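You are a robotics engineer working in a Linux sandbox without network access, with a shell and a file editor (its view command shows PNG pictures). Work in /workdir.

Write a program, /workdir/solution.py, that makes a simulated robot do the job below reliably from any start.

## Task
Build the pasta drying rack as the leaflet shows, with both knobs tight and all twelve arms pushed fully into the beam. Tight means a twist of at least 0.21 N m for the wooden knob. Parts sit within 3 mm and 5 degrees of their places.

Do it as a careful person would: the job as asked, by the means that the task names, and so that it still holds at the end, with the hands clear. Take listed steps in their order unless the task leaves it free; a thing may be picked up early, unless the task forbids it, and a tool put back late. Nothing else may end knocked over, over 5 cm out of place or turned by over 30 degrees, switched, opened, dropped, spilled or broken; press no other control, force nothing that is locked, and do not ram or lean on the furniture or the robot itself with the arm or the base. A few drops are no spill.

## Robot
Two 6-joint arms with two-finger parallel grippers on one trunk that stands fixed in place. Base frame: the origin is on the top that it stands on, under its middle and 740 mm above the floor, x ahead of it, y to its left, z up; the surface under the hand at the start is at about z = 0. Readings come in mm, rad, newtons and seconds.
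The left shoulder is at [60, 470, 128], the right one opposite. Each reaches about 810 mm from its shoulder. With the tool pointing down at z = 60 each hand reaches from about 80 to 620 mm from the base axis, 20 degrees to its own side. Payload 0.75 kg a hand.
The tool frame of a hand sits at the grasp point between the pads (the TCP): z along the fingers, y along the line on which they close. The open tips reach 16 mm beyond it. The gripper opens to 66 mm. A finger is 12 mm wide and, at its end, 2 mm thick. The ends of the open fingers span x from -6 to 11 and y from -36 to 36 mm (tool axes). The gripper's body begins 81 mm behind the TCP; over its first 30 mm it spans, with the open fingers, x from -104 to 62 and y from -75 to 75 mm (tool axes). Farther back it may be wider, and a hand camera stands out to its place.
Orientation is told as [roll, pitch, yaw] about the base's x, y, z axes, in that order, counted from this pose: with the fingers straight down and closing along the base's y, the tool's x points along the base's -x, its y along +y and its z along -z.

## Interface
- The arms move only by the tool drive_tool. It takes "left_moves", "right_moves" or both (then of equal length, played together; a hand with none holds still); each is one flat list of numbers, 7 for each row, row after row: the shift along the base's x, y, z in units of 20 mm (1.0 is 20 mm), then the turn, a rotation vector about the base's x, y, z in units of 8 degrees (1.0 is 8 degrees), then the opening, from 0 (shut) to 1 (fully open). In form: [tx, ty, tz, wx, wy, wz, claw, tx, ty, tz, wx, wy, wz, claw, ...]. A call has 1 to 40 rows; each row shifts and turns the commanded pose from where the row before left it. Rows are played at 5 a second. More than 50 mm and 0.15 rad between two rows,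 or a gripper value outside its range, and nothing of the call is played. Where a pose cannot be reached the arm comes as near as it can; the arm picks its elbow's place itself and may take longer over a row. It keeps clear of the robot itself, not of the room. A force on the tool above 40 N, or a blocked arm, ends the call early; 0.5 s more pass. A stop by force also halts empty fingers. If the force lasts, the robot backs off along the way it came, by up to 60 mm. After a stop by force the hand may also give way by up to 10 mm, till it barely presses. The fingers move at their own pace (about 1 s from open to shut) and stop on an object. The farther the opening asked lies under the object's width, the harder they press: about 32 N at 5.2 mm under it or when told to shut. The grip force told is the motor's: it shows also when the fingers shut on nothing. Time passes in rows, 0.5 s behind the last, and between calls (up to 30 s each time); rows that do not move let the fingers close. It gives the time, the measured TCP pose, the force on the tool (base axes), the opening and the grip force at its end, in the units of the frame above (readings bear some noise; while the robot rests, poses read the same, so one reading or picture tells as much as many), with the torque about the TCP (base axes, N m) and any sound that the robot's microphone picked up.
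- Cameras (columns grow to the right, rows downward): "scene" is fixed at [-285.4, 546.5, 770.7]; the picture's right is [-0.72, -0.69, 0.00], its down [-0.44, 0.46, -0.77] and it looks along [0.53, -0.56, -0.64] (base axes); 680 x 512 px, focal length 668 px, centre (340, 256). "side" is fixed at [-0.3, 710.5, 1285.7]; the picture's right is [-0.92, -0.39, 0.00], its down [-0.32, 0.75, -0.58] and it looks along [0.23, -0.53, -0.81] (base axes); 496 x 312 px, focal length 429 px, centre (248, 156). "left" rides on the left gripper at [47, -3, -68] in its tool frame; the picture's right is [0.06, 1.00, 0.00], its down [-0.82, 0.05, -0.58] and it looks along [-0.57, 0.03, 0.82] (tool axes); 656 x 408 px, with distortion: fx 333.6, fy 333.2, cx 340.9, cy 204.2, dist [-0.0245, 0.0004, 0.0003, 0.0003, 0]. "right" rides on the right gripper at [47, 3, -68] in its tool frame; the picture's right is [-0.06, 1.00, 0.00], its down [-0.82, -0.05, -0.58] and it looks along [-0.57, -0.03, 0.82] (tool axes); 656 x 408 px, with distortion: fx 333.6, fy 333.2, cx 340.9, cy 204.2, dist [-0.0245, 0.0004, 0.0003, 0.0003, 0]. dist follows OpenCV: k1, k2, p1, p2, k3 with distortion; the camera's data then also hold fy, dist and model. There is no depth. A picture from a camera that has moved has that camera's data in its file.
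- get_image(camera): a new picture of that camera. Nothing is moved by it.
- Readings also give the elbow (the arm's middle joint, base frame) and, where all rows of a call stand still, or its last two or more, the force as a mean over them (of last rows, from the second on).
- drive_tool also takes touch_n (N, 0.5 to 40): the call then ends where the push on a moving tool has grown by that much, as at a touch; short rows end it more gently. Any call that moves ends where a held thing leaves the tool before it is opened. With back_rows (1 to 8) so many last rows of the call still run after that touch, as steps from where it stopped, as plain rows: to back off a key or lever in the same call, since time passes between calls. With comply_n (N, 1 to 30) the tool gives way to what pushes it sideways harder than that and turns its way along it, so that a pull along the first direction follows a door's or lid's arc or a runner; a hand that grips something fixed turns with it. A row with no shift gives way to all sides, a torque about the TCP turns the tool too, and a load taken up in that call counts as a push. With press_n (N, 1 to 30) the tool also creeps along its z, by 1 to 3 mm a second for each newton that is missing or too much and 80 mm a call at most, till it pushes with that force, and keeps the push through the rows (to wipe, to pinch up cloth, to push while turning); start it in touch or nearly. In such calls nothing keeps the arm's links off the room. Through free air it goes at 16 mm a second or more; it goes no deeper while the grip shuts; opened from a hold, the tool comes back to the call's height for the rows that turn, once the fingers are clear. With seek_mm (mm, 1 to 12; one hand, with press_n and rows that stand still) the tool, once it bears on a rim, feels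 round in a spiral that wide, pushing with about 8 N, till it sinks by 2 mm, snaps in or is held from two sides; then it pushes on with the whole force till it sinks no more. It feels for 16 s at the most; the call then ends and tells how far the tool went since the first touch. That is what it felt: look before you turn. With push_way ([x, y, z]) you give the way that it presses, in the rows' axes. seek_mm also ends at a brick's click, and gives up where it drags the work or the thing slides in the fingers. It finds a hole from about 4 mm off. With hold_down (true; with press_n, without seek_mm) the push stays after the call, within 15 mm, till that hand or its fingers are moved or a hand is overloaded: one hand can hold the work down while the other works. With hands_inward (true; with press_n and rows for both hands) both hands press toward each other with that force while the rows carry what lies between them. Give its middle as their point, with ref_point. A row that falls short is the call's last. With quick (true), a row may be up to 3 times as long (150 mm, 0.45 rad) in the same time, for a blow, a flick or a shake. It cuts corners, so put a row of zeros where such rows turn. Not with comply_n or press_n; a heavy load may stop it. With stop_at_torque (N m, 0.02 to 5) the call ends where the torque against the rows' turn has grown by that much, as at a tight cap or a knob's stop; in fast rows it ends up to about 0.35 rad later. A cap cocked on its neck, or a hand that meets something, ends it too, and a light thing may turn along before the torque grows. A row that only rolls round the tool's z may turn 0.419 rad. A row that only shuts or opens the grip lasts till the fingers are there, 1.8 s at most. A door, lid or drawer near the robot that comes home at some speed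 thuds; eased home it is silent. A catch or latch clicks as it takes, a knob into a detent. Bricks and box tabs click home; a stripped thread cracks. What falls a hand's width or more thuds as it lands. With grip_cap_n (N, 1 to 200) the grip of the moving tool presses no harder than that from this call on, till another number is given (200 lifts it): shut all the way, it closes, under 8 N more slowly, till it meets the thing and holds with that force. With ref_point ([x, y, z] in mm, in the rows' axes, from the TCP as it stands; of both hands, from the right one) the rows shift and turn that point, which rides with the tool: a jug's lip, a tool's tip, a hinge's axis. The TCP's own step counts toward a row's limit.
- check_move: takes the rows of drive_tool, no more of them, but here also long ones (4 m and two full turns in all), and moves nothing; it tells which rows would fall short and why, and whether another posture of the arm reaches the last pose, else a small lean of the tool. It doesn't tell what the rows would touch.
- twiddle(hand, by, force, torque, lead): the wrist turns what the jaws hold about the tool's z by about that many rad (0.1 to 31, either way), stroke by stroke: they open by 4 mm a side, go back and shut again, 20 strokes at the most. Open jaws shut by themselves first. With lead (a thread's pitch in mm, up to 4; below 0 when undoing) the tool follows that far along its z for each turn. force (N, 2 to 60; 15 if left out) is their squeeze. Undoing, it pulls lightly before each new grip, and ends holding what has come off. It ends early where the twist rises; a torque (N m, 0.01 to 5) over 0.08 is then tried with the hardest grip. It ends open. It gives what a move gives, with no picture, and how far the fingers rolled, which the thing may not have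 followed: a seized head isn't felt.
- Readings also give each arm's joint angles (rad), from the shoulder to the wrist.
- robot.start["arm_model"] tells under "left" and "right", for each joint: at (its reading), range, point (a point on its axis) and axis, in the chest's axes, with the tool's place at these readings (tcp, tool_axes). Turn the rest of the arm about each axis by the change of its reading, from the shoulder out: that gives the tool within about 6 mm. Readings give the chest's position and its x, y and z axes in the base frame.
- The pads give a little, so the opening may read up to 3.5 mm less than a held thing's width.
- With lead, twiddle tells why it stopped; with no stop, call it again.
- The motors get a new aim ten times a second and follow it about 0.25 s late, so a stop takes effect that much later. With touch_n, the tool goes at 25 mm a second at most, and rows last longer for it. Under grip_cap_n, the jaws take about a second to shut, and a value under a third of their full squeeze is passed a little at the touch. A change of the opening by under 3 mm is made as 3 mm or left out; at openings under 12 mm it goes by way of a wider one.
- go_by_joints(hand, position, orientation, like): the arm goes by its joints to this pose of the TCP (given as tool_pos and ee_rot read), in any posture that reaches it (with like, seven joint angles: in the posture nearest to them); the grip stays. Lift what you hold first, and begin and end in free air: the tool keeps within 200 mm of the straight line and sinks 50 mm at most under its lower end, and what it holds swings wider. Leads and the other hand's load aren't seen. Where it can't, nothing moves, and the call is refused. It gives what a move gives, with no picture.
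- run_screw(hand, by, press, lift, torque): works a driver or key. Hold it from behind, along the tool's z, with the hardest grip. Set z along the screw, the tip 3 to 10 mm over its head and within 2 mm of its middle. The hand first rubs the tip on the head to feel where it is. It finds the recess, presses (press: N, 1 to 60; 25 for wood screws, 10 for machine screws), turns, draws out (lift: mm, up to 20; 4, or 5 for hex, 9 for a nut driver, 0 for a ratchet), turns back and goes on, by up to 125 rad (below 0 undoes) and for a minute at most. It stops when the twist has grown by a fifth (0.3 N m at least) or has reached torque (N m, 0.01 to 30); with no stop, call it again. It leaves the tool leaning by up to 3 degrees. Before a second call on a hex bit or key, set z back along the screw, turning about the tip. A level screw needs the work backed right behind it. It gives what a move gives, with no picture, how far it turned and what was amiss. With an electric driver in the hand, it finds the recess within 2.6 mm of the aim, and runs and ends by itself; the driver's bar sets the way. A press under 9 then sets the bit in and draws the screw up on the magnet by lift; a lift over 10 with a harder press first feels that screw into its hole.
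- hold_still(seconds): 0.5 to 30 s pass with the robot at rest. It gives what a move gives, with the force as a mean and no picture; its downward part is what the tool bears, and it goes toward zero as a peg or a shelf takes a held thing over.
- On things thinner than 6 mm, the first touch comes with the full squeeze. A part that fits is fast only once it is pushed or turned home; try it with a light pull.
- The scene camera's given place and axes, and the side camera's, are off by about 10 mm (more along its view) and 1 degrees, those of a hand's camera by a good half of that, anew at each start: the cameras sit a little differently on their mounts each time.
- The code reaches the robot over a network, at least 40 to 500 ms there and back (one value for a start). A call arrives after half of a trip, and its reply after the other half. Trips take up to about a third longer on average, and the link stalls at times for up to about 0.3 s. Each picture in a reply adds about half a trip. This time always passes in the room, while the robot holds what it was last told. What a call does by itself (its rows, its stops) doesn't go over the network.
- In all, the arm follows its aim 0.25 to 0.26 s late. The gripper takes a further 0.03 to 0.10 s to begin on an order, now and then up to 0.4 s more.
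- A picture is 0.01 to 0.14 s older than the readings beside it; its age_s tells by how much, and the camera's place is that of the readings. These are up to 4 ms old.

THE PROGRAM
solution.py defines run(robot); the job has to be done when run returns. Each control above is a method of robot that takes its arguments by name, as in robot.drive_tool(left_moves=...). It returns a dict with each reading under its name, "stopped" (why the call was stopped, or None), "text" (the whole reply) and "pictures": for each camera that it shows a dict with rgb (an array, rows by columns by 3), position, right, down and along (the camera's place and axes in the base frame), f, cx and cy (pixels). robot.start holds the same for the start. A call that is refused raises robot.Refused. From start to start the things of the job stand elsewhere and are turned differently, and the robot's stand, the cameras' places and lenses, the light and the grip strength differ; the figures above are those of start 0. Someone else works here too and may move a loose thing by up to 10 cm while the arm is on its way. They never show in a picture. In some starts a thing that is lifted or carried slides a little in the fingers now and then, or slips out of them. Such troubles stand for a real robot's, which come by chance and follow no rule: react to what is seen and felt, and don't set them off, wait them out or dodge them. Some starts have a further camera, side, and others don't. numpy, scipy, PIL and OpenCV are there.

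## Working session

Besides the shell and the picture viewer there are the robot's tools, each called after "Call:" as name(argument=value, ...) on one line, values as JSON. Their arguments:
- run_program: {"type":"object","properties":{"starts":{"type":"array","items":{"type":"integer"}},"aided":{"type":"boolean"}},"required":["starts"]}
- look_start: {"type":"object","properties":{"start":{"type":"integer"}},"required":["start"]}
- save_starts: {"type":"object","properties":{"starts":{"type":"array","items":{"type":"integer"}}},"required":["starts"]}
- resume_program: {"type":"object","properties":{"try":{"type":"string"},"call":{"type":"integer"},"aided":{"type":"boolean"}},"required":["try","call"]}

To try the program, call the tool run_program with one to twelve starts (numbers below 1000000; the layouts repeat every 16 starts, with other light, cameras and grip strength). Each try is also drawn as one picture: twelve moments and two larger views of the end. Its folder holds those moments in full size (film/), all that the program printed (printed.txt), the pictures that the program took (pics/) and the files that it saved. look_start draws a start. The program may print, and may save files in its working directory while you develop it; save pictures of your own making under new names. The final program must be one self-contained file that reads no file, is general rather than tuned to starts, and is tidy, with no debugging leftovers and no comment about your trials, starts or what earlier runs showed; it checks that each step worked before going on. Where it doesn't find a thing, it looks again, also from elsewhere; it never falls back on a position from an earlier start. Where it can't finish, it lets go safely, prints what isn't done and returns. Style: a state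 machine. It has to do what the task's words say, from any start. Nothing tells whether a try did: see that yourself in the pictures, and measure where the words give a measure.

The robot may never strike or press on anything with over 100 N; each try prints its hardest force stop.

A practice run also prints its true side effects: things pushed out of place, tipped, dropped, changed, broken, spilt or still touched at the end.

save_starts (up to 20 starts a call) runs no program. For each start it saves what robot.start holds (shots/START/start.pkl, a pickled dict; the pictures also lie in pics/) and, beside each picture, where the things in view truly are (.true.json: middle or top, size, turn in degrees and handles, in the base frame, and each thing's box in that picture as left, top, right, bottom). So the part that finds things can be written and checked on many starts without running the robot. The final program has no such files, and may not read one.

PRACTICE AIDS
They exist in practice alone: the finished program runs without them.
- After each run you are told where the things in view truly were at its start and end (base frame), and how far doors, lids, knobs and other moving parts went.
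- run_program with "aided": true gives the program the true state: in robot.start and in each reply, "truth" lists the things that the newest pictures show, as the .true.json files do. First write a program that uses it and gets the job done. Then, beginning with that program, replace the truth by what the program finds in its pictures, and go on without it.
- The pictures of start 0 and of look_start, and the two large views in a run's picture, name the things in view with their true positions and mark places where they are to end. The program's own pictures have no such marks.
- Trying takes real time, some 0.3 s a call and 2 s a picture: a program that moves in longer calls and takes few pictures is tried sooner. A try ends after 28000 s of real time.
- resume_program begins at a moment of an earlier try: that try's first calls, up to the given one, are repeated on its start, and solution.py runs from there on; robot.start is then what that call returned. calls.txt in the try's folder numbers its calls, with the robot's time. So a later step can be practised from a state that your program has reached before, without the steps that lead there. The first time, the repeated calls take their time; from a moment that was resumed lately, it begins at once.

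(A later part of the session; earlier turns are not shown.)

Call:
run_program(starts=[52,53,54,57,60,61,62,63,64,65,66,67])

```text
start 52: the program ran to its end; ended at 0 s after 0 calls; force stops 0; side effects: none; picture: runs/050_start52/film.png
truly, at the start (base frame, mm): rack base middle [386.0, -146.0, 15.0], turned -91.0 degrees; cross foot middle [216.0, -222.0, 15.0], turned 88.0 degrees; rack post middle [316.0, -27.0, 15.0], turned -90.0 degrees; cross foot middle [389.0, -346.0, 15.0], turned 32.0 degrees; rack post middle [382.0, -234.0, 15.0], turned -87.0 degrees; rack beam middle [221.0, 88.0, 13.0], turned -108.0 degrees; drying arm middle [298.0, 244.0, 19.0], turned -90.0 degrees; drying arm middle [338.0, 244.0, 19.0], turned -90.0 degrees; drying arm middle [378.0, 244.0, 19.0], turned -90.0 degrees; drying arm middle [418.0, 244.0, 19.0], turned -90.0 degrees; drying arm middle [458.0, 244.0, 19.0], turned -90.0 degrees; drying arm middle [498.0, 244.0, 19.0], turned -90.0 degrees; drying arm middle [254.0, -571.0, 19.0], turned -77.0 degrees; drying arm middle [293.0, -562.0, 19.0], turned -77.0 degrees; drying arm middle [332.0, -553.0, 19.0], turned -77.0 degrees; drying arm middle [371.0, -544.0, 19.0], turned -77.0 degrees
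truly, at the end (base frame, mm): rack base middle [386.0, -146.0, 15.0], turned -91.0 degrees; cross foot middle [216.0, -222.0, 15.0], turned 88.0 degrees; rack post middle [316.0, -27.0, 15.0], turned -90.0 degrees; cross foot middle [389.0, -346.0, 15.0], turned 32.0 degrees; rack post middle [382.0, -234.0, 15.0], turned -87.0 degrees; rack beam middle [221.0, 88.0, 13.0], turned -108.0 degrees; drying arm middle [298.0, 244.0, 19.0], turned -90.0 degrees; drying arm middle [338.0, 244.0, 19.0], turned -90.0 degrees; drying arm middle [378.0, 244.0, 19.0], turned -90.0 degrees; drying arm middle [418.0, 244.0, 19.0], turned -90.0 degrees; drying arm middle [458.0, 244.0, 19.0], turned -90.0 degrees; drying arm middle [498.0, 244.0, 19.0], turned -90.0 degrees; drying arm middle [254.0, -571.0, 19.0], turned -77.0 degrees; drying arm middle [293.0, -562.0, 19.0], turned -77.0 degrees; drying arm middle [332.0, -553.0, 19.0], turned -77.0 degrees; drying arm middle [371.0, -544.0, 19.0], turned -77.0 degrees
Traceback (most recent call last):
  File "solution.py", line 2643, in run
    main(robot, restore(base64.b85decode(RESUME), robot) if RESUME else None)
    ~~~~^^^^^^^^^^^^^^^^^^^^^^^^^^^^^^^^^^^^^^^^^^^^^^^^^^^^^^^^^^^^^^^^^^^^^
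  File "solution.py", line 2650, in main
    job.seat.troubles = job.seat.troubles[:1]
                        ^^^^^^^^
AttributeError: 'NoneType' object has no attribute 'seat'

calls 0 real 0 s, cpu 0 s

start 53: the program ran to its end; ended at 0 s after 0 calls; force stops 0; side effects: none; picture: runs/050_start53/film.png
truly, at the start (base frame, mm): rack base middle [253.0, -182.0, 15.0], turned 87.0 degrees; cross foot middle [137.0, -57.0, 15.0], turned -178.0 degrees; rack post middle [367.0, -66.0, 15.0], turned -95.0 degrees; cross foot middle [296.0, -375.0, 15.0], turned 173.0 degrees; rack post middle [315.0, -305.0, 15.0], turned -85.0 degrees; rack beam middle [371.0, 89.0, 13.0], turned -96.0 degrees; drying arm middle [287.0, 218.0, 19.0], turned -91.0 degrees; drying arm middle [327.0, 218.0, 19.0], turned -91.0 degrees; drying arm middle [367.0, 217.0, 19.0], turned -91.0 degrees; drying arm middle [407.0, 216.0, 19.0], turned -91.0 degrees; drying arm middle [447.0, 215.0, 19.0], turned -91.0 degrees; drying arm middle [487.0, 214.0, 19.0], turned -91.0 degrees; drying arm middle [275.0, -533.0, 19.0], turned -91.0 degrees; drying arm middle [315.0, -534.0, 19.0], turned -91.0 degrees; drying arm middle [355.0, -535.0, 19.0], turned -91.0 degrees; drying arm middle [395.0, -536.0, 19.0], turned -91.0 degrees
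truly, at the end (base frame, mm): rack base middle [253.0, -182.0, 15.0], turned 87.0 degrees; cross foot middle [137.0, -57.0, 15.0], turned -178.0 degrees; rack post middle [367.0, -66.0, 15.0], turned -95.0 degrees; cross foot middle [296.0, -375.0, 15.0], turned 173.0 degrees; rack post middle [315.0, -305.0, 15.0], turned -85.0 degrees; rack beam middle [371.0, 89.0, 13.0], turned -96.0 degrees; drying arm middle [287.0, 218.0, 19.0], turned -91.0 degrees; drying arm middle [327.0, 218.0, 19.0], turned -91.0 degrees; drying arm middle [367.0, 217.0, 19.0], turned -91.0 degrees; drying arm middle [407.0, 216.0, 19.0], turned -91.0 degrees; drying arm middle [447.0, 215.0, 19.0], turned -91.0 degrees; drying arm middle [487.0, 214.0, 19.0], turned -91.0 degrees; drying arm middle [275.0, -533.0, 19.0], turned -91.0 degrees; drying arm middle [315.0, -534.0, 19.0], turned -91.0 degrees; drying arm middle [355.0, -535.0, 19.0], turned -91.0 degrees; drying arm middle [395.0, -536.0, 19.0], turned -91.0 degrees
Traceback (most recent call last):
  File "solution.py", line 2643, in run
    main(robot, restore(base64.b85decode(RESUME), robot) if RESUME else None)
    ~~~~^^^^^^^^^^^^^^^^^^^^^^^^^^^^^^^^^^^^^^^^^^^^^^^^^^^^^^^^^^^^^^^^^^^^^
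  File "solution.py", line 2650, in main
    job.seat.troubles = job.seat.troubles[:1]
                        ^^^^^^^^
AttributeError: 'NoneType' object has no attribute 'seat'

calls 0 real 0 s, cpu 0 s

start 54: the program ran to its end; ended at 0 s after 0 calls; force stops 0; side effects: none; picture: runs/050_start54/film.png
truly, at the start (base frame, mm): rack base middle [363.0, -162.0, 15.0], turned -82.0 degrees; cross foot middle [583.0, 211.0, 15.0], turned 84.0 degrees; rack post middle [314.0, -27.0, 15.0], turned -109.0 degrees; cross foot middle [398.0, -340.0, 15.0], turned -177.0 degrees; rack post middle [317.0, -272.0, 15.0], turned -93.0 degrees; rack beam middle [128.0, 134.0, 13.0], turned -174.0 degrees; drying arm middle [282.0, 164.0, 19.0], turned -84.0 degrees; drying arm middle [322.0, 168.0, 19.0], turned -84.0 degrees; drying arm middle [362.0, 172.0, 19.0], turned -84.0 degrees; drying arm middle [402.0, 176.0, 19.0], turned -84.0 degrees; drying arm middle [441.0, 180.0, 19.0], turned -84.0 degrees; drying arm middle [481.0, 184.0, 19.0], turned -84.0 degrees; drying arm middle [345.0, -502.0, 19.0], turned -99.0 degrees; drying arm middle [385.0, -508.0, 19.0], turned -99.0 degrees; drying arm middle [425.0, -514.0, 19.0], turned -99.0 degrees; drying arm middle [464.0, -520.0, 19.0], turned -99.0 degrees
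truly, at the end (base frame, mm): rack base middle [363.0, -162.0, 15.0], turned -82.0 degrees; cross foot middle [583.0, 211.0, 15.0], turned 84.0 degrees; rack post middle [314.0, -27.0, 15.0], turned -109.0 degrees; cross foot middle [398.0, -340.0, 15.0], turned -177.0 degrees; rack post middle [317.0, -272.0, 15.0], turned -93.0 degrees; rack beam middle [128.0, 134.0, 13.0], turned -174.0 degrees; drying arm middle [282.0, 164.0, 19.0], turned -84.0 degrees; drying arm middle [322.0, 168.0, 19.0], turned -84.0 degrees; drying arm middle [362.0, 172.0, 19.0], turned -84.0 degrees; drying arm middle [402.0, 176.0, 19.0], turned -84.0 degrees; drying arm middle [441.0, 180.0, 19.0], turned -84.0 degrees; drying arm middle [481.0, 184.0, 19.0], turned -84.0 degrees; drying arm middle [345.0, -502.0, 19.0], turned -99.0 degrees; drying arm middle [385.0, -508.0, 19.0], turned -99.0 degrees; drying arm middle [425.0, -514.0, 19.0], turned -99.0 degrees; drying arm middle [464.0, -520.0, 19.0], turned -99.0 degrees
Traceback (most recent call last):
  File "solution.py", line 2643, in run
    main(robot, restore(base64.b85decode(RESUME), robot) if RESUME else None)
    ~~~~^^^^^^^^^^^^^^^^^^^^^^^^^^^^^^^^^^^^^^^^^^^^^^^^^^^^^^^^^^^^^^^^^^^^^
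  File "solution.py", line 2650, in main
    job.seat.troubles = job.seat.troubles[:1]
                        ^^^^^^^^
AttributeError: 'NoneType' object has no attribute 'seat'

calls 0 real 0 s, cpu 1 s

start 57: the program ran to its end; ended at 0 s after 0 calls; force stops 0; side effects: none; picture: runs/050_start57/film.png
truly, at the start (base frame, mm): rack base middle [375.0, -184.0, 15.0], turned -85.0 degrees; cross foot middle [346.0, 25.0, 15.0], turned -4.0 degrees; rack post middle [362.0, -63.0, 15.0], turned -84.0 degrees; cross foot middle [291.0, -345.0, 15.0], turned 177.0 degrees; rack post middle [341.0, -280.0, 15.0], turned -85.0 degrees; rack beam middle [149.0, 96.0, 13.0], turned -164.0 degrees; drying arm middle [312.0, 236.0, 19.0], turned -85.0 degrees; drying arm middle [352.0, 240.0, 19.0], turned -85.0 degrees; drying arm middle [392.0, 243.0, 19.0], turned -85.0 degrees; drying arm middle [432.0, 246.0, 19.0], turned -85.0 degrees; drying arm middle [472.0, 250.0, 19.0], turned -85.0 degrees; drying arm middle [512.0, 253.0, 19.0], turned -85.0 degrees; drying arm middle [284.0, -479.0, 19.0], turned -119.0 degrees; drying arm middle [319.0, -499.0, 19.0], turned -119.0 degrees; drying arm middle [354.0, -518.0, 19.0], turned -119.0 degrees; drying arm middle [390.0, -537.0, 19.0], turned -119.0 degrees
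truly, at the end (base frame, mm): rack base middle [375.0, -184.0, 15.0], turned -85.0 degrees; cross foot middle [346.0, 25.0, 15.0], turned -4.0 degrees; rack post middle [362.0, -63.0, 15.0], turned -84.0 degrees; cross foot middle [291.0, -345.0, 15.0], turned 177.0 degrees; rack post middle [341.0, -280.0, 15.0], turned -85.0 degrees; rack beam middle [149.0, 96.0, 13.0], turned -164.0 degrees; drying arm middle [312.0, 236.0, 19.0], turned -85.0 degrees; drying arm middle [352.0, 240.0, 19.0], turned -85.0 degrees; drying arm middle [392.0, 243.0, 19.0], turned -85.0 degrees; drying arm middle [432.0, 246.0, 19.0], turned -85.0 degrees; drying arm middle [472.0, 250.0, 19.0], turned -85.0 degrees; drying arm middle [512.0, 253.0, 19.0], turned -85.0 degrees; drying arm middle [284.0, -479.0, 19.0], turned -119.0 degrees; drying arm middle [319.0, -499.0, 19.0], turned -119.0 degrees; drying arm middle [354.0, -518.0, 19.0], turned -119.0 degrees; drying arm middle [390.0, -537.0, 19.0], turned -119.0 degrees
Traceback (most recent call last):
  File "solution.py", line 2643, in run
    main(robot, restore(base64.b85decode(RESUME), robot) if RESUME else None)
    ~~~~^^^^^^^^^^^^^^^^^^^^^^^^^^^^^^^^^^^^^^^^^^^^^^^^^^^^^^^^^^^^^^^^^^^^^
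  File "solution.py", line 2650, in main
    job.seat.troubles = job.seat.troubles[:1]
                        ^^^^^^^^
AttributeError: 'NoneType' object has no attribute 'seat'

calls 0 real 0 s, cpu 0 s

start 60: the program ran to its end; ended at 0 s after 0 calls; force stops 0; side effects: none; picture: runs/050_start60/film.png
truly, at the start (base frame, mm): rack base middle [303.0, -198.0, 15.0], turned 107.0 degrees; cross foot middle [229.0, 72.0, 15.0], turned 23.0 degrees; rack post middle [341.0, -39.0, 15.0], turned -88.0 degrees; cross foot middle [271.0, -369.0, 15.0], turned 4.0 degrees; rack post middle [379.0, -308.0, 15.0], turned -90.0 degrees; rack beam middle [110.0, 93.0, 13.0], turned -2.0 degrees; drying arm middle [337.0, 228.0, 19.0], turned -100.0 degrees; drying arm middle [376.0, 221.0, 19.0], turned -100.0 degrees; drying arm middle [415.0, 214.0, 19.0], turned -100.0 degrees; drying arm middle [455.0, 207.0, 19.0], turned -100.0 degrees; drying arm middle [494.0, 200.0, 19.0], turned -100.0 degrees; drying arm middle [533.0, 192.0, 19.0], turned -100.0 degrees; drying arm middle [413.0, -527.0, 19.0], turned -98.0 degrees; drying arm middle [452.0, -533.0, 19.0], turned -98.0 degrees; drying arm middle [492.0, -539.0, 19.0], turned -98.0 degrees; drying arm middle [531.0, -544.0, 19.0], turned -98.0 degrees
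truly, at the end (base frame, mm): rack base middle [303.0, -198.0, 15.0], turned 107.0 degrees; cross foot middle [229.0, 72.0, 15.0], turned 23.0 degrees; rack post middle [341.0, -39.0, 15.0], turned -88.0 degrees; cross foot middle [271.0, -369.0, 15.0], turned 4.0 degrees; rack post middle [379.0, -308.0, 15.0], turned -90.0 degrees; rack beam middle [110.0, 93.0, 13.0], turned -2.0 degrees; drying arm middle [337.0, 228.0, 19.0], turned -100.0 degrees; drying arm middle [376.0, 221.0, 19.0], turned -100.0 degrees; drying arm middle [415.0, 214.0, 19.0], turned -100.0 degrees; drying arm middle [455.0, 207.0, 19.0], turned -100.0 degrees; drying arm middle [494.0, 200.0, 19.0], turned -100.0 degrees; drying arm middle [533.0, 192.0, 19.0], turned -100.0 degrees; drying arm middle [413.0, -527.0, 19.0], turned -98.0 degrees; drying arm middle [452.0, -533.0, 19.0], turned -98.0 degrees; drying arm middle [492.0, -539.0, 19.0], turned -98.0 degrees; drying arm middle [531.0, -544.0, 19.0], turned -98.0 degrees
Traceback (most recent call last):
  File "solution.py", line 2643, in run
    main(robot, restore(base64.b85decode(RESUME), robot) if RESUME else None)
    ~~~~^^^^^^^^^^^^^^^^^^^^^^^^^^^^^^^^^^^^^^^^^^^^^^^^^^^^^^^^^^^^^^^^^^^^^
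  File "solution.py", line 2650, in main
    job.seat.troubles = job.seat.troubles[:1]
                        ^^^^^^^^
AttributeError: 'NoneType' object has no attribute 'seat'

calls 0 real 0 s, cpu 0 s

start 61: the program ran to its end; ended at 0 s after 0 calls; force stops 0; side effects: none; picture: runs/050_start61/film.png
truly, at the start (base frame, mm): rack base middle [363.0, -169.0, 15.0], turned -87.0 degrees; cross foot middle [297.0, -1.0, 15.0], turned 174.0 degrees; rack post middle [373.0, -64.0, 15.0], turned -92.0 degrees; cross foot middle [353.0, -252.0, 15.0], turned 173.0 degrees; rack post middle [327.0, -332.0, 15.0], turned -100.0 degrees; rack beam middle [122.0, -65.0, 13.0], turned 174.0 degrees; drying arm middle [291.0, 161.0, 19.0], turned -74.0 degrees; drying arm middle [330.0, 171.0, 19.0], turned -74.0 degrees; drying arm middle [368.0, 182.0, 19.0], turned -74.0 degrees; drying arm middle [407.0, 193.0, 19.0], turned -74.0 degrees; drying arm middle [445.0, 204.0, 19.0], turned -74.0 degrees; drying arm middle [484.0, 215.0, 19.0], turned -74.0 degrees; drying arm middle [289.0, -607.0, 19.0], turned -86.0 degrees; drying arm middle [329.0, -604.0, 19.0], turned -86.0 degrees; drying arm middle [369.0, -602.0, 19.0], turned -86.0 degrees; drying arm middle [409.0, -599.0, 19.0], turned -86.0 degrees
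truly, at the end (base frame, mm): rack base middle [363.0, -169.0, 15.0], turned -87.0 degrees; cross foot middle [297.0, -1.0, 15.0], turned 174.0 degrees; rack post middle [373.0, -64.0, 15.0], turned -92.0 degrees; cross foot middle [353.0, -252.0, 15.0], turned 173.0 degrees; rack post middle [327.0, -332.0, 15.0], turned -100.0 degrees; rack beam middle [122.0, -65.0, 13.0], turned 174.0 degrees; drying arm middle [291.0, 161.0, 19.0], turned -74.0 degrees; drying arm middle [330.0, 171.0, 19.0], turned -74.0 degrees; drying arm middle [368.0, 182.0, 19.0], turned -74.0 degrees; drying arm middle [407.0, 193.0, 19.0], turned -74.0 degrees; drying arm middle [445.0, 204.0, 19.0], turned -74.0 degrees; drying arm middle [484.0, 215.0, 19.0], turned -74.0 degrees; drying arm middle [289.0, -607.0, 19.0], turned -86.0 degrees; drying arm middle [329.0, -604.0, 19.0], turned -86.0 degrees; drying arm middle [369.0, -602.0, 19.0], turned -86.0 degrees; drying arm middle [409.0, -599.0, 19.0], turned -86.0 degrees
Traceback (most recent call last):
  File "solution.py", line 2643, in run
    main(robot, restore(base64.b85decode(RESUME), robot) if RESUME else None)
    ~~~~^^^^^^^^^^^^^^^^^^^^^^^^^^^^^^^^^^^^^^^^^^^^^^^^^^^^^^^^^^^^^^^^^^^^^
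  File "solution.py", line 2650, in main
    job.seat.troubles = job.seat.troubles[:1]
                        ^^^^^^^^
AttributeError: 'NoneType' object has no attribute 'seat'

calls 0 real 0 s, cpu 1 s

start 62: the program ran to its end; ended at 0 s after 0 calls; force stops 0; side effects: none; picture: runs/050_start62/film.png
truly, at the start (base frame, mm): rack base middle [316.0, -107.0, 15.0], turned 100.0 degrees; cross foot middle [282.0, 63.0, 15.0], turned -5.0 degrees; rack post middle [367.0, -6.0, 15.0], turned -91.0 degrees; cross foot middle [331.0, -336.0, 15.0], turned -3.0 degrees; rack post middle [379.0, -258.0, 15.0], turned -90.0 degrees; rack beam middle [301.0, 152.0, 13.0], turned 90.0 degrees; drying arm middle [262.0, 286.0, 19.0], turned -92.0 degrees; drying arm middle [302.0, 284.0, 19.0], turned -92.0 degrees; drying arm middle [342.0, 283.0, 19.0], turned -92.0 degrees; drying arm middle [382.0, 281.0, 19.0], turned -92.0 degrees; drying arm middle [421.0, 279.0, 19.0], turned -92.0 degrees; drying arm middle [461.0, 278.0, 19.0], turned -92.0 degrees; drying arm middle [253.0, -504.0, 19.0], turned -100.0 degrees; drying arm middle [293.0, -511.0, 19.0], turned -100.0 degrees; drying arm middle [332.0, -517.0, 19.0], turned -100.0 degrees; drying arm middle [372.0, -524.0, 19.0], turned -100.0 degrees
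truly, at the end (base frame, mm): rack base middle [316.0, -107.0, 15.0], turned 100.0 degrees; cross foot middle [282.0, 63.0, 15.0], turned -5.0 degrees; rack post middle [367.0, -6.0, 15.0], turned -91.0 degrees; cross foot middle [331.0, -336.0, 15.0], turned -3.0 degrees; rack post middle [379.0, -258.0, 15.0], turned -90.0 degrees; rack beam middle [301.0, 152.0, 13.0], turned 90.0 degrees; drying arm middle [262.0, 286.0, 19.0], turned -92.0 degrees; drying arm middle [302.0, 284.0, 19.0], turned -92.0 degrees; drying arm middle [342.0, 283.0, 19.0], turned -92.0 degrees; drying arm middle [382.0, 281.0, 19.0], turned -92.0 degrees; drying arm middle [421.0, 279.0, 19.0], turned -92.0 degrees; drying arm middle [461.0, 278.0, 19.0], turned -92.0 degrees; drying arm middle [253.0, -504.0, 19.0], turned -100.0 degrees; drying arm middle [293.0, -511.0, 19.0], turned -100.0 degrees; drying arm middle [332.0, -517.0, 19.0], turned -100.0 degrees; drying arm middle [372.0, -524.0, 19.0], turned -100.0 degrees
Traceback (most recent call last):
  File "solution.py", line 2643, in run
    main(robot, restore(base64.b85decode(RESUME), robot) if RESUME else None)
    ~~~~^^^^^^^^^^^^^^^^^^^^^^^^^^^^^^^^^^^^^^^^^^^^^^^^^^^^^^^^^^^^^^^^^^^^^
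  File "solution.py", line 2650, in main
    job.seat.troubles = job.seat.troubles[:1]
                        ^^^^^^^^
AttributeError: 'NoneType' object has no attribute 'seat'

calls 0 real 0 s, cpu 1 s

start 63: the program ran to its end; ended at 0 s after 0 calls; force stops 0; side effects: none; picture: runs/050_start63/film.png
truly, at the start (base frame, mm): rack base middle [368.0, -148.0, 15.0], turned -95.0 degrees; cross foot middle [358.0, 1.0, 15.0], turned -1.0 degrees; rack post middle [383.0, -58.0, 15.0], turned -85.0 degrees; cross foot middle [118.0, -298.0, 15.0], turned 135.0 degrees; rack post middle [381.0, -309.0, 15.0], turned -101.0 degrees; rack beam middle [188.0, 91.0, 13.0], turned -4.0 degrees; drying arm middle [361.0, 143.0, 19.0], turned -62.0 degrees; drying arm middle [396.0, 161.0, 19.0], turned -62.0 degrees; drying arm middle [431.0, 180.0, 19.0], turned -62.0 degrees; drying arm middle [467.0, 199.0, 19.0], turned -62.0 degrees; drying arm middle [502.0, 218.0, 19.0], turned -62.0 degrees; drying arm middle [537.0, 236.0, 19.0], turned -62.0 degrees; drying arm middle [229.0, -513.0, 19.0], turned -76.0 degrees; drying arm middle [268.0, -503.0, 19.0], turned -76.0 degrees; drying arm middle [307.0, -493.0, 19.0], turned -76.0 degrees; drying arm middle [345.0, -483.0, 19.0], turned -76.0 degrees
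truly, at the end (base frame, mm): rack base middle [368.0, -148.0, 15.0], turned -95.0 degrees; cross foot middle [358.0, 1.0, 15.0], turned -1.0 degrees; rack post middle [383.0, -58.0, 15.0], turned -85.0 degrees; cross foot middle [118.0, -298.0, 15.0], turned 135.0 degrees; rack post middle [381.0, -309.0, 15.0], turned -101.0 degrees; rack beam middle [188.0, 91.0, 13.0], turned -4.0 degrees; drying arm middle [361.0, 143.0, 19.0], turned -62.0 degrees; drying arm middle [396.0, 161.0, 19.0], turned -62.0 degrees; drying arm middle [431.0, 180.0, 19.0], turned -62.0 degrees; drying arm middle [467.0, 199.0, 19.0], turned -62.0 degrees; drying arm middle [502.0, 218.0, 19.0], turned -62.0 degrees; drying arm middle [537.0, 236.0, 19.0], turned -62.0 degrees; drying arm middle [229.0, -513.0, 19.0], turned -76.0 degrees; drying arm middle [268.0, -503.0, 19.0], turned -76.0 degrees; drying arm middle [307.0, -493.0, 19.0], turned -76.0 degrees; drying arm middle [345.0, -483.0, 19.0], turned -76.0 degrees
Traceback (most recent call last):
  File "solution.py", line 2643, in run
    main(robot, restore(base64.b85decode(RESUME), robot) if RESUME else None)
    ~~~~^^^^^^^^^^^^^^^^^^^^^^^^^^^^^^^^^^^^^^^^^^^^^^^^^^^^^^^^^^^^^^^^^^^^^
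  File "solution.py", line 2650, in main
    job.seat.troubles = job.seat.troubles[:1]
                        ^^^^^^^^
AttributeError: 'NoneType' object has no attribute 'seat'

calls 0 real 0 s, cpu 0 s

start 64: the program ran to its end; ended at 0 s after 0 calls; force stops 0; side effects: none; picture: runs/050_start64/film.png
truly, at the start (base frame, mm): rack base middle [322.0, -143.0, 15.0], turned 87.0 degrees; cross foot middle [303.0, 68.0, 15.0], turned -2.0 degrees; rack post middle [274.0, -33.0, 15.0], turned -79.0 degrees; cross foot middle [272.0, -328.0, 15.0], turned -5.0 degrees; rack post middle [293.0, -223.0, 15.0], turned -88.0 degrees; rack beam middle [328.0, 127.0, 13.0], turned -90.0 degrees; drying arm middle [228.0, 275.0, 19.0], turned -95.0 degrees; drying arm middle [268.0, 272.0, 19.0], turned -95.0 degrees; drying arm middle [307.0, 269.0, 19.0], turned -95.0 degrees; drying arm middle [347.0, 265.0, 19.0], turned -95.0 degrees; drying arm middle [387.0, 262.0, 19.0], turned -95.0 degrees; drying arm middle [427.0, 258.0, 19.0], turned -95.0 degrees; drying arm middle [266.0, -516.0, 19.0], turned -96.0 degrees; drying arm middle [306.0, -520.0, 19.0], turned -96.0 degrees; drying arm middle [346.0, -523.0, 19.0], turned -96.0 degrees; drying arm middle [385.0, -527.0, 19.0], turned -96.0 degrees
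truly, at the end (base frame, mm): rack base middle [322.0, -143.0, 15.0], turned 87.0 degrees; cross foot middle [303.0, 68.0, 15.0], turned -2.0 degrees; rack post middle [274.0, -33.0, 15.0], turned -79.0 degrees; cross foot middle [272.0, -328.0, 15.0], turned -5.0 degrees; rack post middle [293.0, -223.0, 15.0], turned -88.0 degrees; rack beam middle [328.0, 127.0, 13.0], turned -90.0 degrees; drying arm middle [228.0, 275.0, 19.0], turned -95.0 degrees; drying arm middle [268.0, 272.0, 19.0], turned -95.0 degrees; drying arm middle [307.0, 269.0, 19.0], turned -95.0 degrees; drying arm middle [347.0, 265.0, 19.0], turned -95.0 degrees; drying arm middle [387.0, 262.0, 19.0], turned -95.0 degrees; drying arm middle [427.0, 258.0, 19.0], turned -95.0 degrees; drying arm middle [266.0, -516.0, 19.0], turned -96.0 degrees; drying arm middle [306.0, -520.0, 19.0], turned -96.0 degrees; drying arm middle [346.0, -523.0, 19.0], turned -96.0 degrees; drying arm middle [385.0, -527.0, 19.0], turned -96.0 degrees
Traceback (most recent call last):
  File "solution.py", line 2643, in run
    main(robot, restore(base64.b85decode(RESUME), robot) if RESUME else None)
    ~~~~^^^^^^^^^^^^^^^^^^^^^^^^^^^^^^^^^^^^^^^^^^^^^^^^^^^^^^^^^^^^^^^^^^^^^
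  File "solution.py", line 2650, in main
    job.seat.troubles = job.seat.troubles[:1]
                        ^^^^^^^^
AttributeError: 'NoneType' object has no attribute 'seat'

calls 0 real 0 s, cpu 0 s

start 65: the program ran to its end; ended at 0 s after 0 calls; force stops 0; side effects: none; picture: runs/050_start65/film.png
truly, at the start (base frame, mm): rack base middle [335.0, -86.0, 15.0], turned -89.0 degrees; cross foot middle [145.0, -4.0, 15.0], turned -90.0 degrees; rack post middle [326.0, 20.0, 15.0], turned -101.0 degrees; cross foot middle [326.0, -317.0, 15.0], turned -8.0 degrees; rack post middle [301.0, -182.0, 15.0], turned -85.0 degrees; rack beam middle [371.0, 123.0, 13.0], turned -92.0 degrees; drying arm middle [221.0, 281.0, 19.0], turned -93.0 degrees; drying arm middle [261.0, 279.0, 19.0], turned -93.0 degrees; drying arm middle [301.0, 277.0, 19.0], turned -93.0 degrees; drying arm middle [340.0, 275.0, 19.0], turned -93.0 degrees; drying arm middle [380.0, 273.0, 19.0], turned -93.0 degrees; drying arm middle [420.0, 271.0, 19.0], turned -93.0 degrees; drying arm middle [228.0, -506.0, 19.0], turned -95.0 degrees; drying arm middle [267.0, -510.0, 19.0], turned -95.0 degrees; drying arm middle [307.0, -514.0, 19.0], turned -95.0 degrees; drying arm middle [347.0, -518.0, 19.0], turned -95.0 degrees
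truly, at the end (base frame, mm): rack base middle [335.0, -86.0, 15.0], turned -89.0 degrees; cross foot middle [145.0, -4.0, 15.0], turned -90.0 degrees; rack post middle [326.0, 20.0, 15.0], turned -101.0 degrees; cross foot middle [326.0, -317.0, 15.0], turned -8.0 degrees; rack post middle [301.0, -182.0, 15.0], turned -85.0 degrees; rack beam middle [371.0, 123.0, 13.0], turned -92.0 degrees; drying arm middle [221.0, 281.0, 19.0], turned -93.0 degrees; drying arm middle [261.0, 279.0, 19.0], turned -93.0 degrees; drying arm middle [301.0, 277.0, 19.0], turned -93.0 degrees; drying arm middle [340.0, 275.0, 19.0], turned -93.0 degrees; drying arm middle [380.0, 273.0, 19.0], turned -93.0 degrees; drying arm middle [420.0, 271.0, 19.0], turned -93.0 degrees; drying arm middle [228.0, -506.0, 19.0], turned -95.0 degrees; drying arm middle [267.0, -510.0, 19.0], turned -95.0 degrees; drying arm middle [307.0, -514.0, 19.0], turned -95.0 degrees; drying arm middle [347.0, -518.0, 19.0], turned -95.0 degrees
Traceback (most recent call last):
  File "solution.py", line 2643, in run
    main(robot, restore(base64.b85decode(RESUME), robot) if RESUME else None)
    ~~~~^^^^^^^^^^^^^^^^^^^^^^^^^^^^^^^^^^^^^^^^^^^^^^^^^^^^^^^^^^^^^^^^^^^^^
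  File "solution.py", line 2650, in main
    job.seat.troubles = job.seat.troubles[:1]
                        ^^^^^^^^
AttributeError: 'NoneType' object has no attribute 'seat'

calls 0 real 0 s, cpu 0 s

start 66: the program ran to its end; ended at 0 s after 0 calls; force stops 0; side effects: none; picture: runs/050_start66/film.png
truly, at the start (base frame, mm): rack base middle [344.0, -158.0, 15.0], turned 100.0 degrees; cross foot middle [104.0, -86.0, 15.0], turned 11.0 degrees; rack post middle [365.0, -57.0, 15.0], turned -90.0 degrees; cross foot middle [420.0, -339.0, 15.0], turned 14.0 degrees; rack post middle [276.0, -260.0, 15.0], turned -93.0 degrees; rack beam middle [382.0, 80.0, 13.0], turned -91.0 degrees; drying arm middle [280.0, 230.0, 19.0], turned -100.0 degrees; drying arm middle [319.0, 223.0, 19.0], turned -100.0 degrees; drying arm middle [359.0, 216.0, 19.0], turned -100.0 degrees; drying arm middle [398.0, 210.0, 19.0], turned -100.0 degrees; drying arm middle [438.0, 203.0, 19.0], turned -100.0 degrees; drying arm middle [477.0, 196.0, 19.0], turned -100.0 degrees; drying arm middle [252.0, -587.0, 19.0], turned -87.0 degrees; drying arm middle [292.0, -585.0, 19.0], turned -87.0 degrees; drying arm middle [332.0, -583.0, 19.0], turned -87.0 degrees; drying arm middle [372.0, -580.0, 19.0], turned -87.0 degrees
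truly, at the end (base frame, mm): rack base middle [344.0, -158.0, 15.0], turned 100.0 degrees; cross foot middle [104.0, -86.0, 15.0], turned 11.0 degrees; rack post middle [365.0, -57.0, 15.0], turned -90.0 degrees; cross foot middle [420.0, -339.0, 15.0], turned 14.0 degrees; rack post middle [276.0, -260.0, 15.0], turned -93.0 degrees; rack beam middle [382.0, 80.0, 13.0], turned -91.0 degrees; drying arm middle [280.0, 230.0, 19.0], turned -100.0 degrees; drying arm middle [319.0, 223.0, 19.0], turned -100.0 degrees; drying arm middle [359.0, 216.0, 19.0], turned -100.0 degrees; drying arm middle [398.0, 210.0, 19.0], turned -100.0 degrees; drying arm middle [438.0, 203.0, 19.0], turned -100.0 degrees; drying arm middle [477.0, 196.0, 19.0], turned -100.0 degrees; drying arm middle [252.0, -587.0, 19.0], turned -87.0 degrees; drying arm middle [292.0, -585.0, 19.0], turned -87.0 degrees; drying arm middle [332.0, -583.0, 19.0], turned -87.0 degrees; drying arm middle [372.0, -580.0, 19.0], turned -87.0 degrees
Traceback (most recent call last):
  File "solution.py", line 2643, in run
    main(robot, restore(base64.b85decode(RESUME), robot) if RESUME else None)
    ~~~~^^^^^^^^^^^^^^^^^^^^^^^^^^^^^^^^^^^^^^^^^^^^^^^^^^^^^^^^^^^^^^^^^^^^^
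  File "solution.py", line 2650, in main
    job.seat.troubles = job.seat.troubles[:1]
                        ^^^^^^^^
AttributeError: 'NoneType' object has no attribute 'seat'

calls 0 real 0 s, cpu 0 s

start 67: the program ran to its end; ended at 0 s after 0 calls; force stops 0; side effects: none; picture: runs/050_start67/film.png
truly, at the start (base frame, mm): rack base middle [288.0, -143.0, 15.0], turned -83.0 degrees; cross foot middle [117.0, 91.0, 15.0], turned 86.0 degrees; rack post middle [314.0, 33.0, 15.0], turned -95.0 degrees; cross foot middle [298.0, -363.0, 15.0], turned 3.0 degrees; rack post middle [303.0, -261.0, 15.0], turned -84.0 degrees; rack beam middle [333.0, 116.0, 13.0], turned -93.0 degrees; drying arm middle [297.0, 268.0, 19.0], turned -96.0 degrees; drying arm middle [337.0, 264.0, 19.0], turned -96.0 degrees; drying arm middle [376.0, 259.0, 19.0], turned -96.0 degrees; drying arm middle [416.0, 255.0, 19.0], turned -96.0 degrees; drying arm middle [456.0, 251.0, 19.0], turned -96.0 degrees; drying arm middle [496.0, 246.0, 19.0], turned -96.0 degrees; drying arm middle [294.0, -519.0, 19.0], turned -74.0 degrees; drying arm middle [332.0, -508.0, 19.0], turned -74.0 degrees; drying arm middle [371.0, -496.0, 19.0], turned -74.0 degrees; drying arm middle [409.0, -485.0, 19.0], turned -74.0 degrees
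truly, at the end (base frame, mm): rack base middle [288.0, -143.0, 15.0], turned -83.0 degrees; cross foot middle [117.0, 91.0, 15.0], turned 86.0 degrees; rack post middle [314.0, 33.0, 15.0], turned -95.0 degrees; cross foot middle [298.0, -363.0, 15.0], turned 3.0 degrees; rack post middle [303.0, -261.0, 15.0], turned -84.0 degrees; rack beam middle [333.0, 116.0, 13.0], turned -93.0 degrees; drying arm middle [297.0, 268.0, 19.0], turned -96.0 degrees; drying arm middle [337.0, 264.0, 19.0], turned -96.0 degrees; drying arm middle [376.0, 259.0, 19.0], turned -96.0 degrees; drying arm middle [416.0, 255.0, 19.0], turned -96.0 degrees; drying arm middle [456.0, 251.0, 19.0], turned -96.0 degrees; drying arm middle [496.0, 246.0, 19.0], turned -96.0 degrees; drying arm middle [294.0, -519.0, 19.0], turned -74.0 degrees; drying arm middle [332.0, -508.0, 19.0], turned -74.0 degrees; drying arm middle [371.0, -496.0, 19.0], turned -74.0 degrees; drying arm middle [409.0, -485.0, 19.0], turned -74.0 degrees
Traceback (most recent call last):
  File "solution.py", line 2643, in run
    main(robot, restore(base64.b85decode(RESUME), robot) if RESUME else None)
    ~~~~^^^^^^^^^^^^^^^^^^^^^^^^^^^^^^^^^^^^^^^^^^^^^^^^^^^^^^^^^^^^^^^^^^^^^
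  File "solution.py", line 2650, in main
    job.seat.troubles = job.seat.troubles[:1]
                        ^^^^^^^^
AttributeError: 'NoneType' object has no attribute 'seat'

calls 0 real 0 s, cpu 0 s
```

```bash
cd /workdir && ls && wc -l src/* && cat dev/e25.py && cat dev/build.py && cat src/head.txt
```

```text
dev
pics
runs
shots
solution.py
src
start0
tmp
   101 src/a_geometry.py
   147 src/b_shapes.py
   265 src/c_match.py
    72 src/d_arm.py
   118 src/e_belief.py
   175 src/f_hand.py
   188 src/g_room.py
   338 src/h_sight.py
     1 src/head.txt
   134 src/i_motion.py
   395 src/j_plan.py
   370 src/k_skills.py
   277 src/l_job.py
  2581 total
def main(robot, job):
    job.seat.troubles = job.seat.troubles[:1]
    for s in job.seats: s.detours = getattr(s, 'detours', 0)
    for h in job.room.hands: h.width = getattr(h, 'width', WIDTHS[h.load.kind] if h.load else 0)
    job.room.shunned = getattr(job.room, 'shunned', [])
    first = job.seats.index(job.seat); choose = job.choose
    class Stop(Exception): pass
    def stopping(self):
        if all(s.done for s in job.seats[:first + STOP_AFTER]): raise Stop()
        return choose()
    Job.choose = stopping
    try: job.run()
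    except Stop: pass
    finally: print([(i, t[:50]) for i, s in enumerate(job.seats) for t in s.troubles[:4]], 'mends', sum(s.mends for s in job.seats))
STOP_AFTER = 30
"""build.py final | build.py MAIN.py [checkpoint]"""
import sys, glob, re, base64
def source(dev):
    text = '\n\n'.join(open(f).read() for f in sorted(glob.glob('/workdir/src/[a-z]_*.py')))
    lines = [l for l in text.split('\n') if not (l.endswith('# dev') and (not dev or l.startswith('from ')))]
    imports = sorted({l for l in lines if re.match(r'(import|from) ', l)}, key=lambda l: (l.startswith('from'), l))
    body = re.sub(r'\n{4,}', '\n\n\n', '\n'.join(l for l in lines if l not in imports)).strip('\n')
    return open('/workdir/src/head.txt').read() + '\n'.join(imports) + '\n\n\n' + body + '\n'
if __name__ == '__main__':
    if sys.argv[1] == 'final': text = source(False)
    else:
        text = source(True) + open('/workdir/dev/harness.py').read() + open(sys.argv[1]).read()
        if len(sys.argv) > 2:
            text += '\nRESUME_AT = %d\nRESUME = %r\n' % (int(re.findall(r'c(\d+)\.pkl', sys.argv[2])[0]), base64.b85encode(open(sys.argv[2], 'rb').read()))
        else: text += '\nRESUME_AT = 0\nRESUME = None\n'
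    compile(text, 'solution.py', 'exec')
    open('/workdir/solution.py', 'w').write(text); print(len(text.split('\n')), 'lines')
"""Builds the pasta drying rack."""
```

```bash
cd /workdir && cat src/l_job.py
```

```text
from k_skills import *  # dev


# ---------------------------------------------------------------- the job

BIG = ('base', 'beam', 'post', 'foot')
SPOTS = ((170, -250, 0), (340, -530, 0), (600, -540, 0), (330, 0, 0), (380, 220, 0), (600, 220, 0), (130, 130, 0))
PATIENCE = 8   # troubles with one part before the job is given up


class Job(Skills):
    """The state machine. Each state is a method that gives the name of the next one."""

    def __init__(self, robot):
        super().__init__(robot)
        self.planner, self.seats, self.rng = Planner(self.room), seats(), np.random.default_rng(0)
        self.state, self.seat, self.plan, self.entry, self.inspected = 'survey', self.seats[0], None, None, False

    def run(self):
        while self.state is not None:
            note('checkpoint', self)  # dev
            note('STATE', self.state, self.seat.kind, self.seats.index(self.seat))  # dev
            try:
                self.state = getattr(self, self.state)()
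            except Trouble as trouble:
                note('TROUBLE', trouble)  # dev
                self.seat.troubles.append(str(trouble))
                self.state = 'recover' if len(self.seat.troubles) < PATIENCE else 'finish'

    # -- helpers

    def view(self, hand, point, distance, **options):
        """Takes in all that shows round a point of the table. Between them, the SPOTS cover all of it."""
        if self.face(hand, np.array(point, float), distance, **options):
            sight = self.photograph(hand.name)
            sight.follow_fingers(hand)
            sight.follow_all(self.room.parts)
            sight.discover(COUNTS, tumbled=bool(self.seat.troubles))

    def loose(self, kind=None):
        return [part for part in self.room.parts if part.seat is None and part.kind != 'base' and kind in (None, part.kind)]

    def in_the_way(self, keep_free):
        solids = Solids(keep_free)
        return [part for part in self.loose() for balls in [part.balls(part.world)]
                if solids.distance(balls[:, :3], balls[:, 3]) < 10]

    def detour(self, part):
        self.seat.detours += 1
        if self.seat.detours > 2 * PATIENCE:
            raise Trouble(f'the {part.kind} cannot be put where it should')

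    def park(self, part):
        self.detour(part)
        seat = next(seat for seat in self.seats if seat.kind == part.kind and not seat.part)
        self.plan = min(self.planner.aside(part, rest, seat) for rest in self.planner.rests(part))
        if not self.plan:
            self.room.forget(part)
            raise Trouble(f'no hand can take the {part.kind}')
        return 'set_aside'

    def free(self, hand):
        """Empties a hand without dropping anything, and takes it off what it touches."""
        part = hand.load
        if part is not None:
            self.grip(hand, 0)
        if part is None:
            self.draw_back(hand)
        elif part.seat is not None:
            self.let_go(hand, part.seat)
        elif hand.gap > hand.width - 5:
            holder = self.room.all(self.seat.holder)[0].world
            entering = part.kind == 'arm' and norm(part.place - (holder @ self.seat.T)[:3, 3]) < 50
            self.glide(hand, shift(*(holder[:3, :3] @ self.seat.way * -25 if entering else 35 * EZ)) @ hand.tool.world, 0.2)
            self.lay_down(hand, hand.origin)
            self.room.forget(part)
        else:
            self.room.forget(part)
            hand.load = None
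            self.draw_back(hand)

    def find_rack(self, hand):
        """Makes sure of where the rack stands, however it may have been pushed."""
        base = self.room.base
        for _ in range(4):
            hand.opening = OPEN
            self.face(hand, base.place, 330, way=self.rng.normal((0, -0.6 * hand.side, -1), 0.2))
            sight = self.photograph(hand.name)
            if sight.follow(base, (base, flat(base.T, 8, 4))) or sight.follow(base, (base, flat(base.T, 40, 10))):
                self.unsettle()
                sight.follow_all([part for part in self.room.parts if part is not base])
                return
        raise Trouble('the base of the rack is nowhere to be seen')

    def way_in(self, rank):
        """The easiest way, or a later one, to lead the load into its seat as it now lies in the fingers."""
        entries = self.planner.entries(self.plan, self.seat)
        if not entries:
            raise Trouble(f'the {self.seat.kind} cannot be led in with this grasp')
        return entries[rank % len(entries)]

    def push_home(self):
        plan = self.planner.poking(self.seat)
        if not plan:
            raise Trouble(f'no hand can push the {self.seat.kind} home')
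        if plan.hand is not self.seat.hand:
            self.rest(self.seat.hand)
        self.poke(plan, self.seat)

    # -- states

    def survey(self):
        room, pictures = self.room, self.robot.start['pictures']
        scene = Sight(room, 'scene', pictures['scene'])
        scene.find_leaflet()
        scene.discover(BIG)
        scene.find_walls()
        for hand in room.hands[::-1]:
            Sight(room, hand.name, pictures[hand.name]).follow_fingers(hand)
            hand.opening = 30
            self.view(hand, (330, -80 + 70 * hand.side, 0), 310)
            hand.opening = OPEN
            self.view(hand, (330, -60 + 100 * hand.side, 0), 280, unlike=hand.q)
            for spot in SPOTS:
                if hand.side * spot[1] > 0:
                    self.view(hand, spot, 350)
            self.rest(hand)
        scene.find_walls()
        room.find_trays()
        room.hints[:0] = [(kind, [spot]) for kind in COUNTS for spot in SPOTS]
        note('FOUND', [len(room.all(k)) for k in COUNTS], room.back_wall, room.right_wall)  # dev
        return 'choose'

    def search(self):
        """Looks for a missing part at the next place that promises it."""
        kind, marks = self.room.hints.pop()
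        spot = np.mean(marks, 0)
        hand = self.room.hands[int(spot[1] < self.rng.uniform(-150, 50))]
        self.rest(self.room.other(hand))
        hand.opening = OPEN
        distance = self.rng.uniform(1, 1.5) * (150 if kind == 'knob' and len(marks) > 1 else 260)
        self.view(hand, spot, distance, way=self.rng.normal(-EZ, 0.15), unlike=hand.q, marks=marks)
        return 'choose'

    def choose(self):
        """Decides what to do next for the first seat that isn't done."""
        room = self.room
        if all(seat.done for seat in self.seats):
            return 'finish' if self.inspected else 'inspect'
        self.seat = seat = next(seat for seat in self.seats if not seat.done)
        room.hints = [(kind, spot) for kind, spot in room.hints if room.missing(kind)]
        if room.hints:
            return 'search'
        if seat.part is not None:
            return 'check'
        for kind in ('base', seat.kind):
            if room.missing(kind) and not self.loose(kind):
                room.hints, room.glimpses = [(kind, [spot]) for spot in SPOTS], []
                raise Trouble(f'a part is nowhere to be seen: {kind}')
        if seat.kind == 'foot':
            for part in self.in_the_way([(SHAPES['foot'], room.base.world @ seat.T)]):
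                return self.park(part)
        if (seat.kind == 'beam' or seat.holder == 'beam' and seat.troubles) and not self.planner.rack_is_handy():
            for part in self.in_the_way(each for T in self.planner.course('beam') for each in rack_at(T)):
                return self.park(part)
            return 'shift_rack'
        self.plan = min(self.planner.direct(part, seat) for part in self.loose(seat.kind))
        if not self.plan:
            return self.park(self.rng.choice(self.loose(seat.kind)))
        return 'fetch'

    def shift_rack(self):
        self.detour(self.room.base)
        plan = self.planner.dragging(WORK_PLACE)
        if not plan:
            raise Trouble('no hand can move the rack')
        self.rest(self.room.other(plan.hand))
        self.drag(plan)
        return 'choose'

    def set_aside(self):
        self.take(self.plan)
        self.lay_down(self.plan.hand, self.plan.goal)
        return 'choose'

    def fetch(self):
        self.take(self.plan)
        return 'insert'

    def insert(self):
        seat, plan, first = self.seat, self.plan, self.way_in(0)
        self.go(plan.hand, plan.hand.posture(first.hover))
        self.call_helper(first)
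        for attempt in range(4):
            self.entry = self.way_in(attempt // 2)
            self.entry.eyes = first.eyes
            if self.enter(self.entry, 1 + attempt % 2 * self.rng.uniform(1, 3)):
                seat.part, seat.hand, seat.grasp = plan.part, plan.hand, inv(seat.T) @ plan.goal @ plan.grasp
                seat.mends, plan.part.seat = 0, seat
                return 'fasten'
        raise Trouble(f'the {seat.kind} does not go in')

    def fasten(self):
        entry, seat, self.inspected = self.entry, self.seat, False
        if seat.kind == 'knob':
            self.bear(entry, (*entry.offset()[:2], -4), force=(0, 0, -2))
            self.screw(seat.hand, seat, FREE_RUN)
        self.let_go(seat.hand, seat)
        if seat.kind == 'foot':
            self.push_home()
        return 'check'

    def check(self):
        seat, error, limit = self.seat, None, min(2.0 + 0.3 * self.seat.mends, 2.9)
        for error in self.readings(seat):
            if error < limit:
                break
        if error is None or (error > limit and seat.kind == 'foot' and seat.mends == 3):
            self.room.forget(seat.part)
            seat.part, seat.tight = None, False
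            raise Trouble(f'the {seat.kind} is not in its seat')
        if error > limit or (seat.kind == 'knob' and not seat.tight):
            return 'mend'
        seat.done = True
        self.expect(seat)
        if seat.kind == 'knob' and all(each.done for each in self.seats if each.kind == 'knob'):
            self.clamp()
        return 'choose'

    def mend(self):
        seat, self.inspected = self.seat, False
        seat.mends += 1
        if seat.mends % 4 == 0:
            raise Trouble(f'the {seat.kind} does not go home')
        self.rest(self.room.other(seat.hand))
        if seat.kind == 'knob':
            self.screw_on(seat.hand, seat)
        elif seat.kind == 'arm':
            self.slide_on(seat.hand, seat)
        else:
            self.push_home()
        return 'check'

    def inspect(self):
        """Has every arm checked once more, since work on one may have shaken another."""
        for seat in self.seats:
            seat.done = seat.kind != 'arm'
        self.inspected = True
        return 'choose'

    def recover(self):
        hands = sorted(self.room.hands, key=lambda hand: hand.load is not None)
        for hand in hands:
            self.free(hand)
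            self.rest(hand)
        if not self.room.missing('base'):
            self.find_rack(self.room.hands[1 - len(self.seat.troubles) // 2 % 2])
        return 'choose'

    def finish(self):
        """Leaves the hands empty and clear, and tells what isn't done."""
        for hand in sorted(self.room.hands, key=lambda hand: hand.load is not None) * 2:
            try:
                self.free(hand)
                self.rest(hand)
            except Trouble as trouble:
                print(f'The {hand.name} hand is not clear yet: {trouble}.')
        undone = [seat.kind for seat in self.seats if not seat.done]
        if undone:
            counts = ', '.join(f'{undone.count(kind)} x {kind}' for kind in dict.fromkeys(undone))
            print(f'Given up, since {self.seat.troubles[-1]}. Not fitted: {counts}.')
        else:
            print('The rack is built.')


def run(robot):
    Job(robot).run()
```

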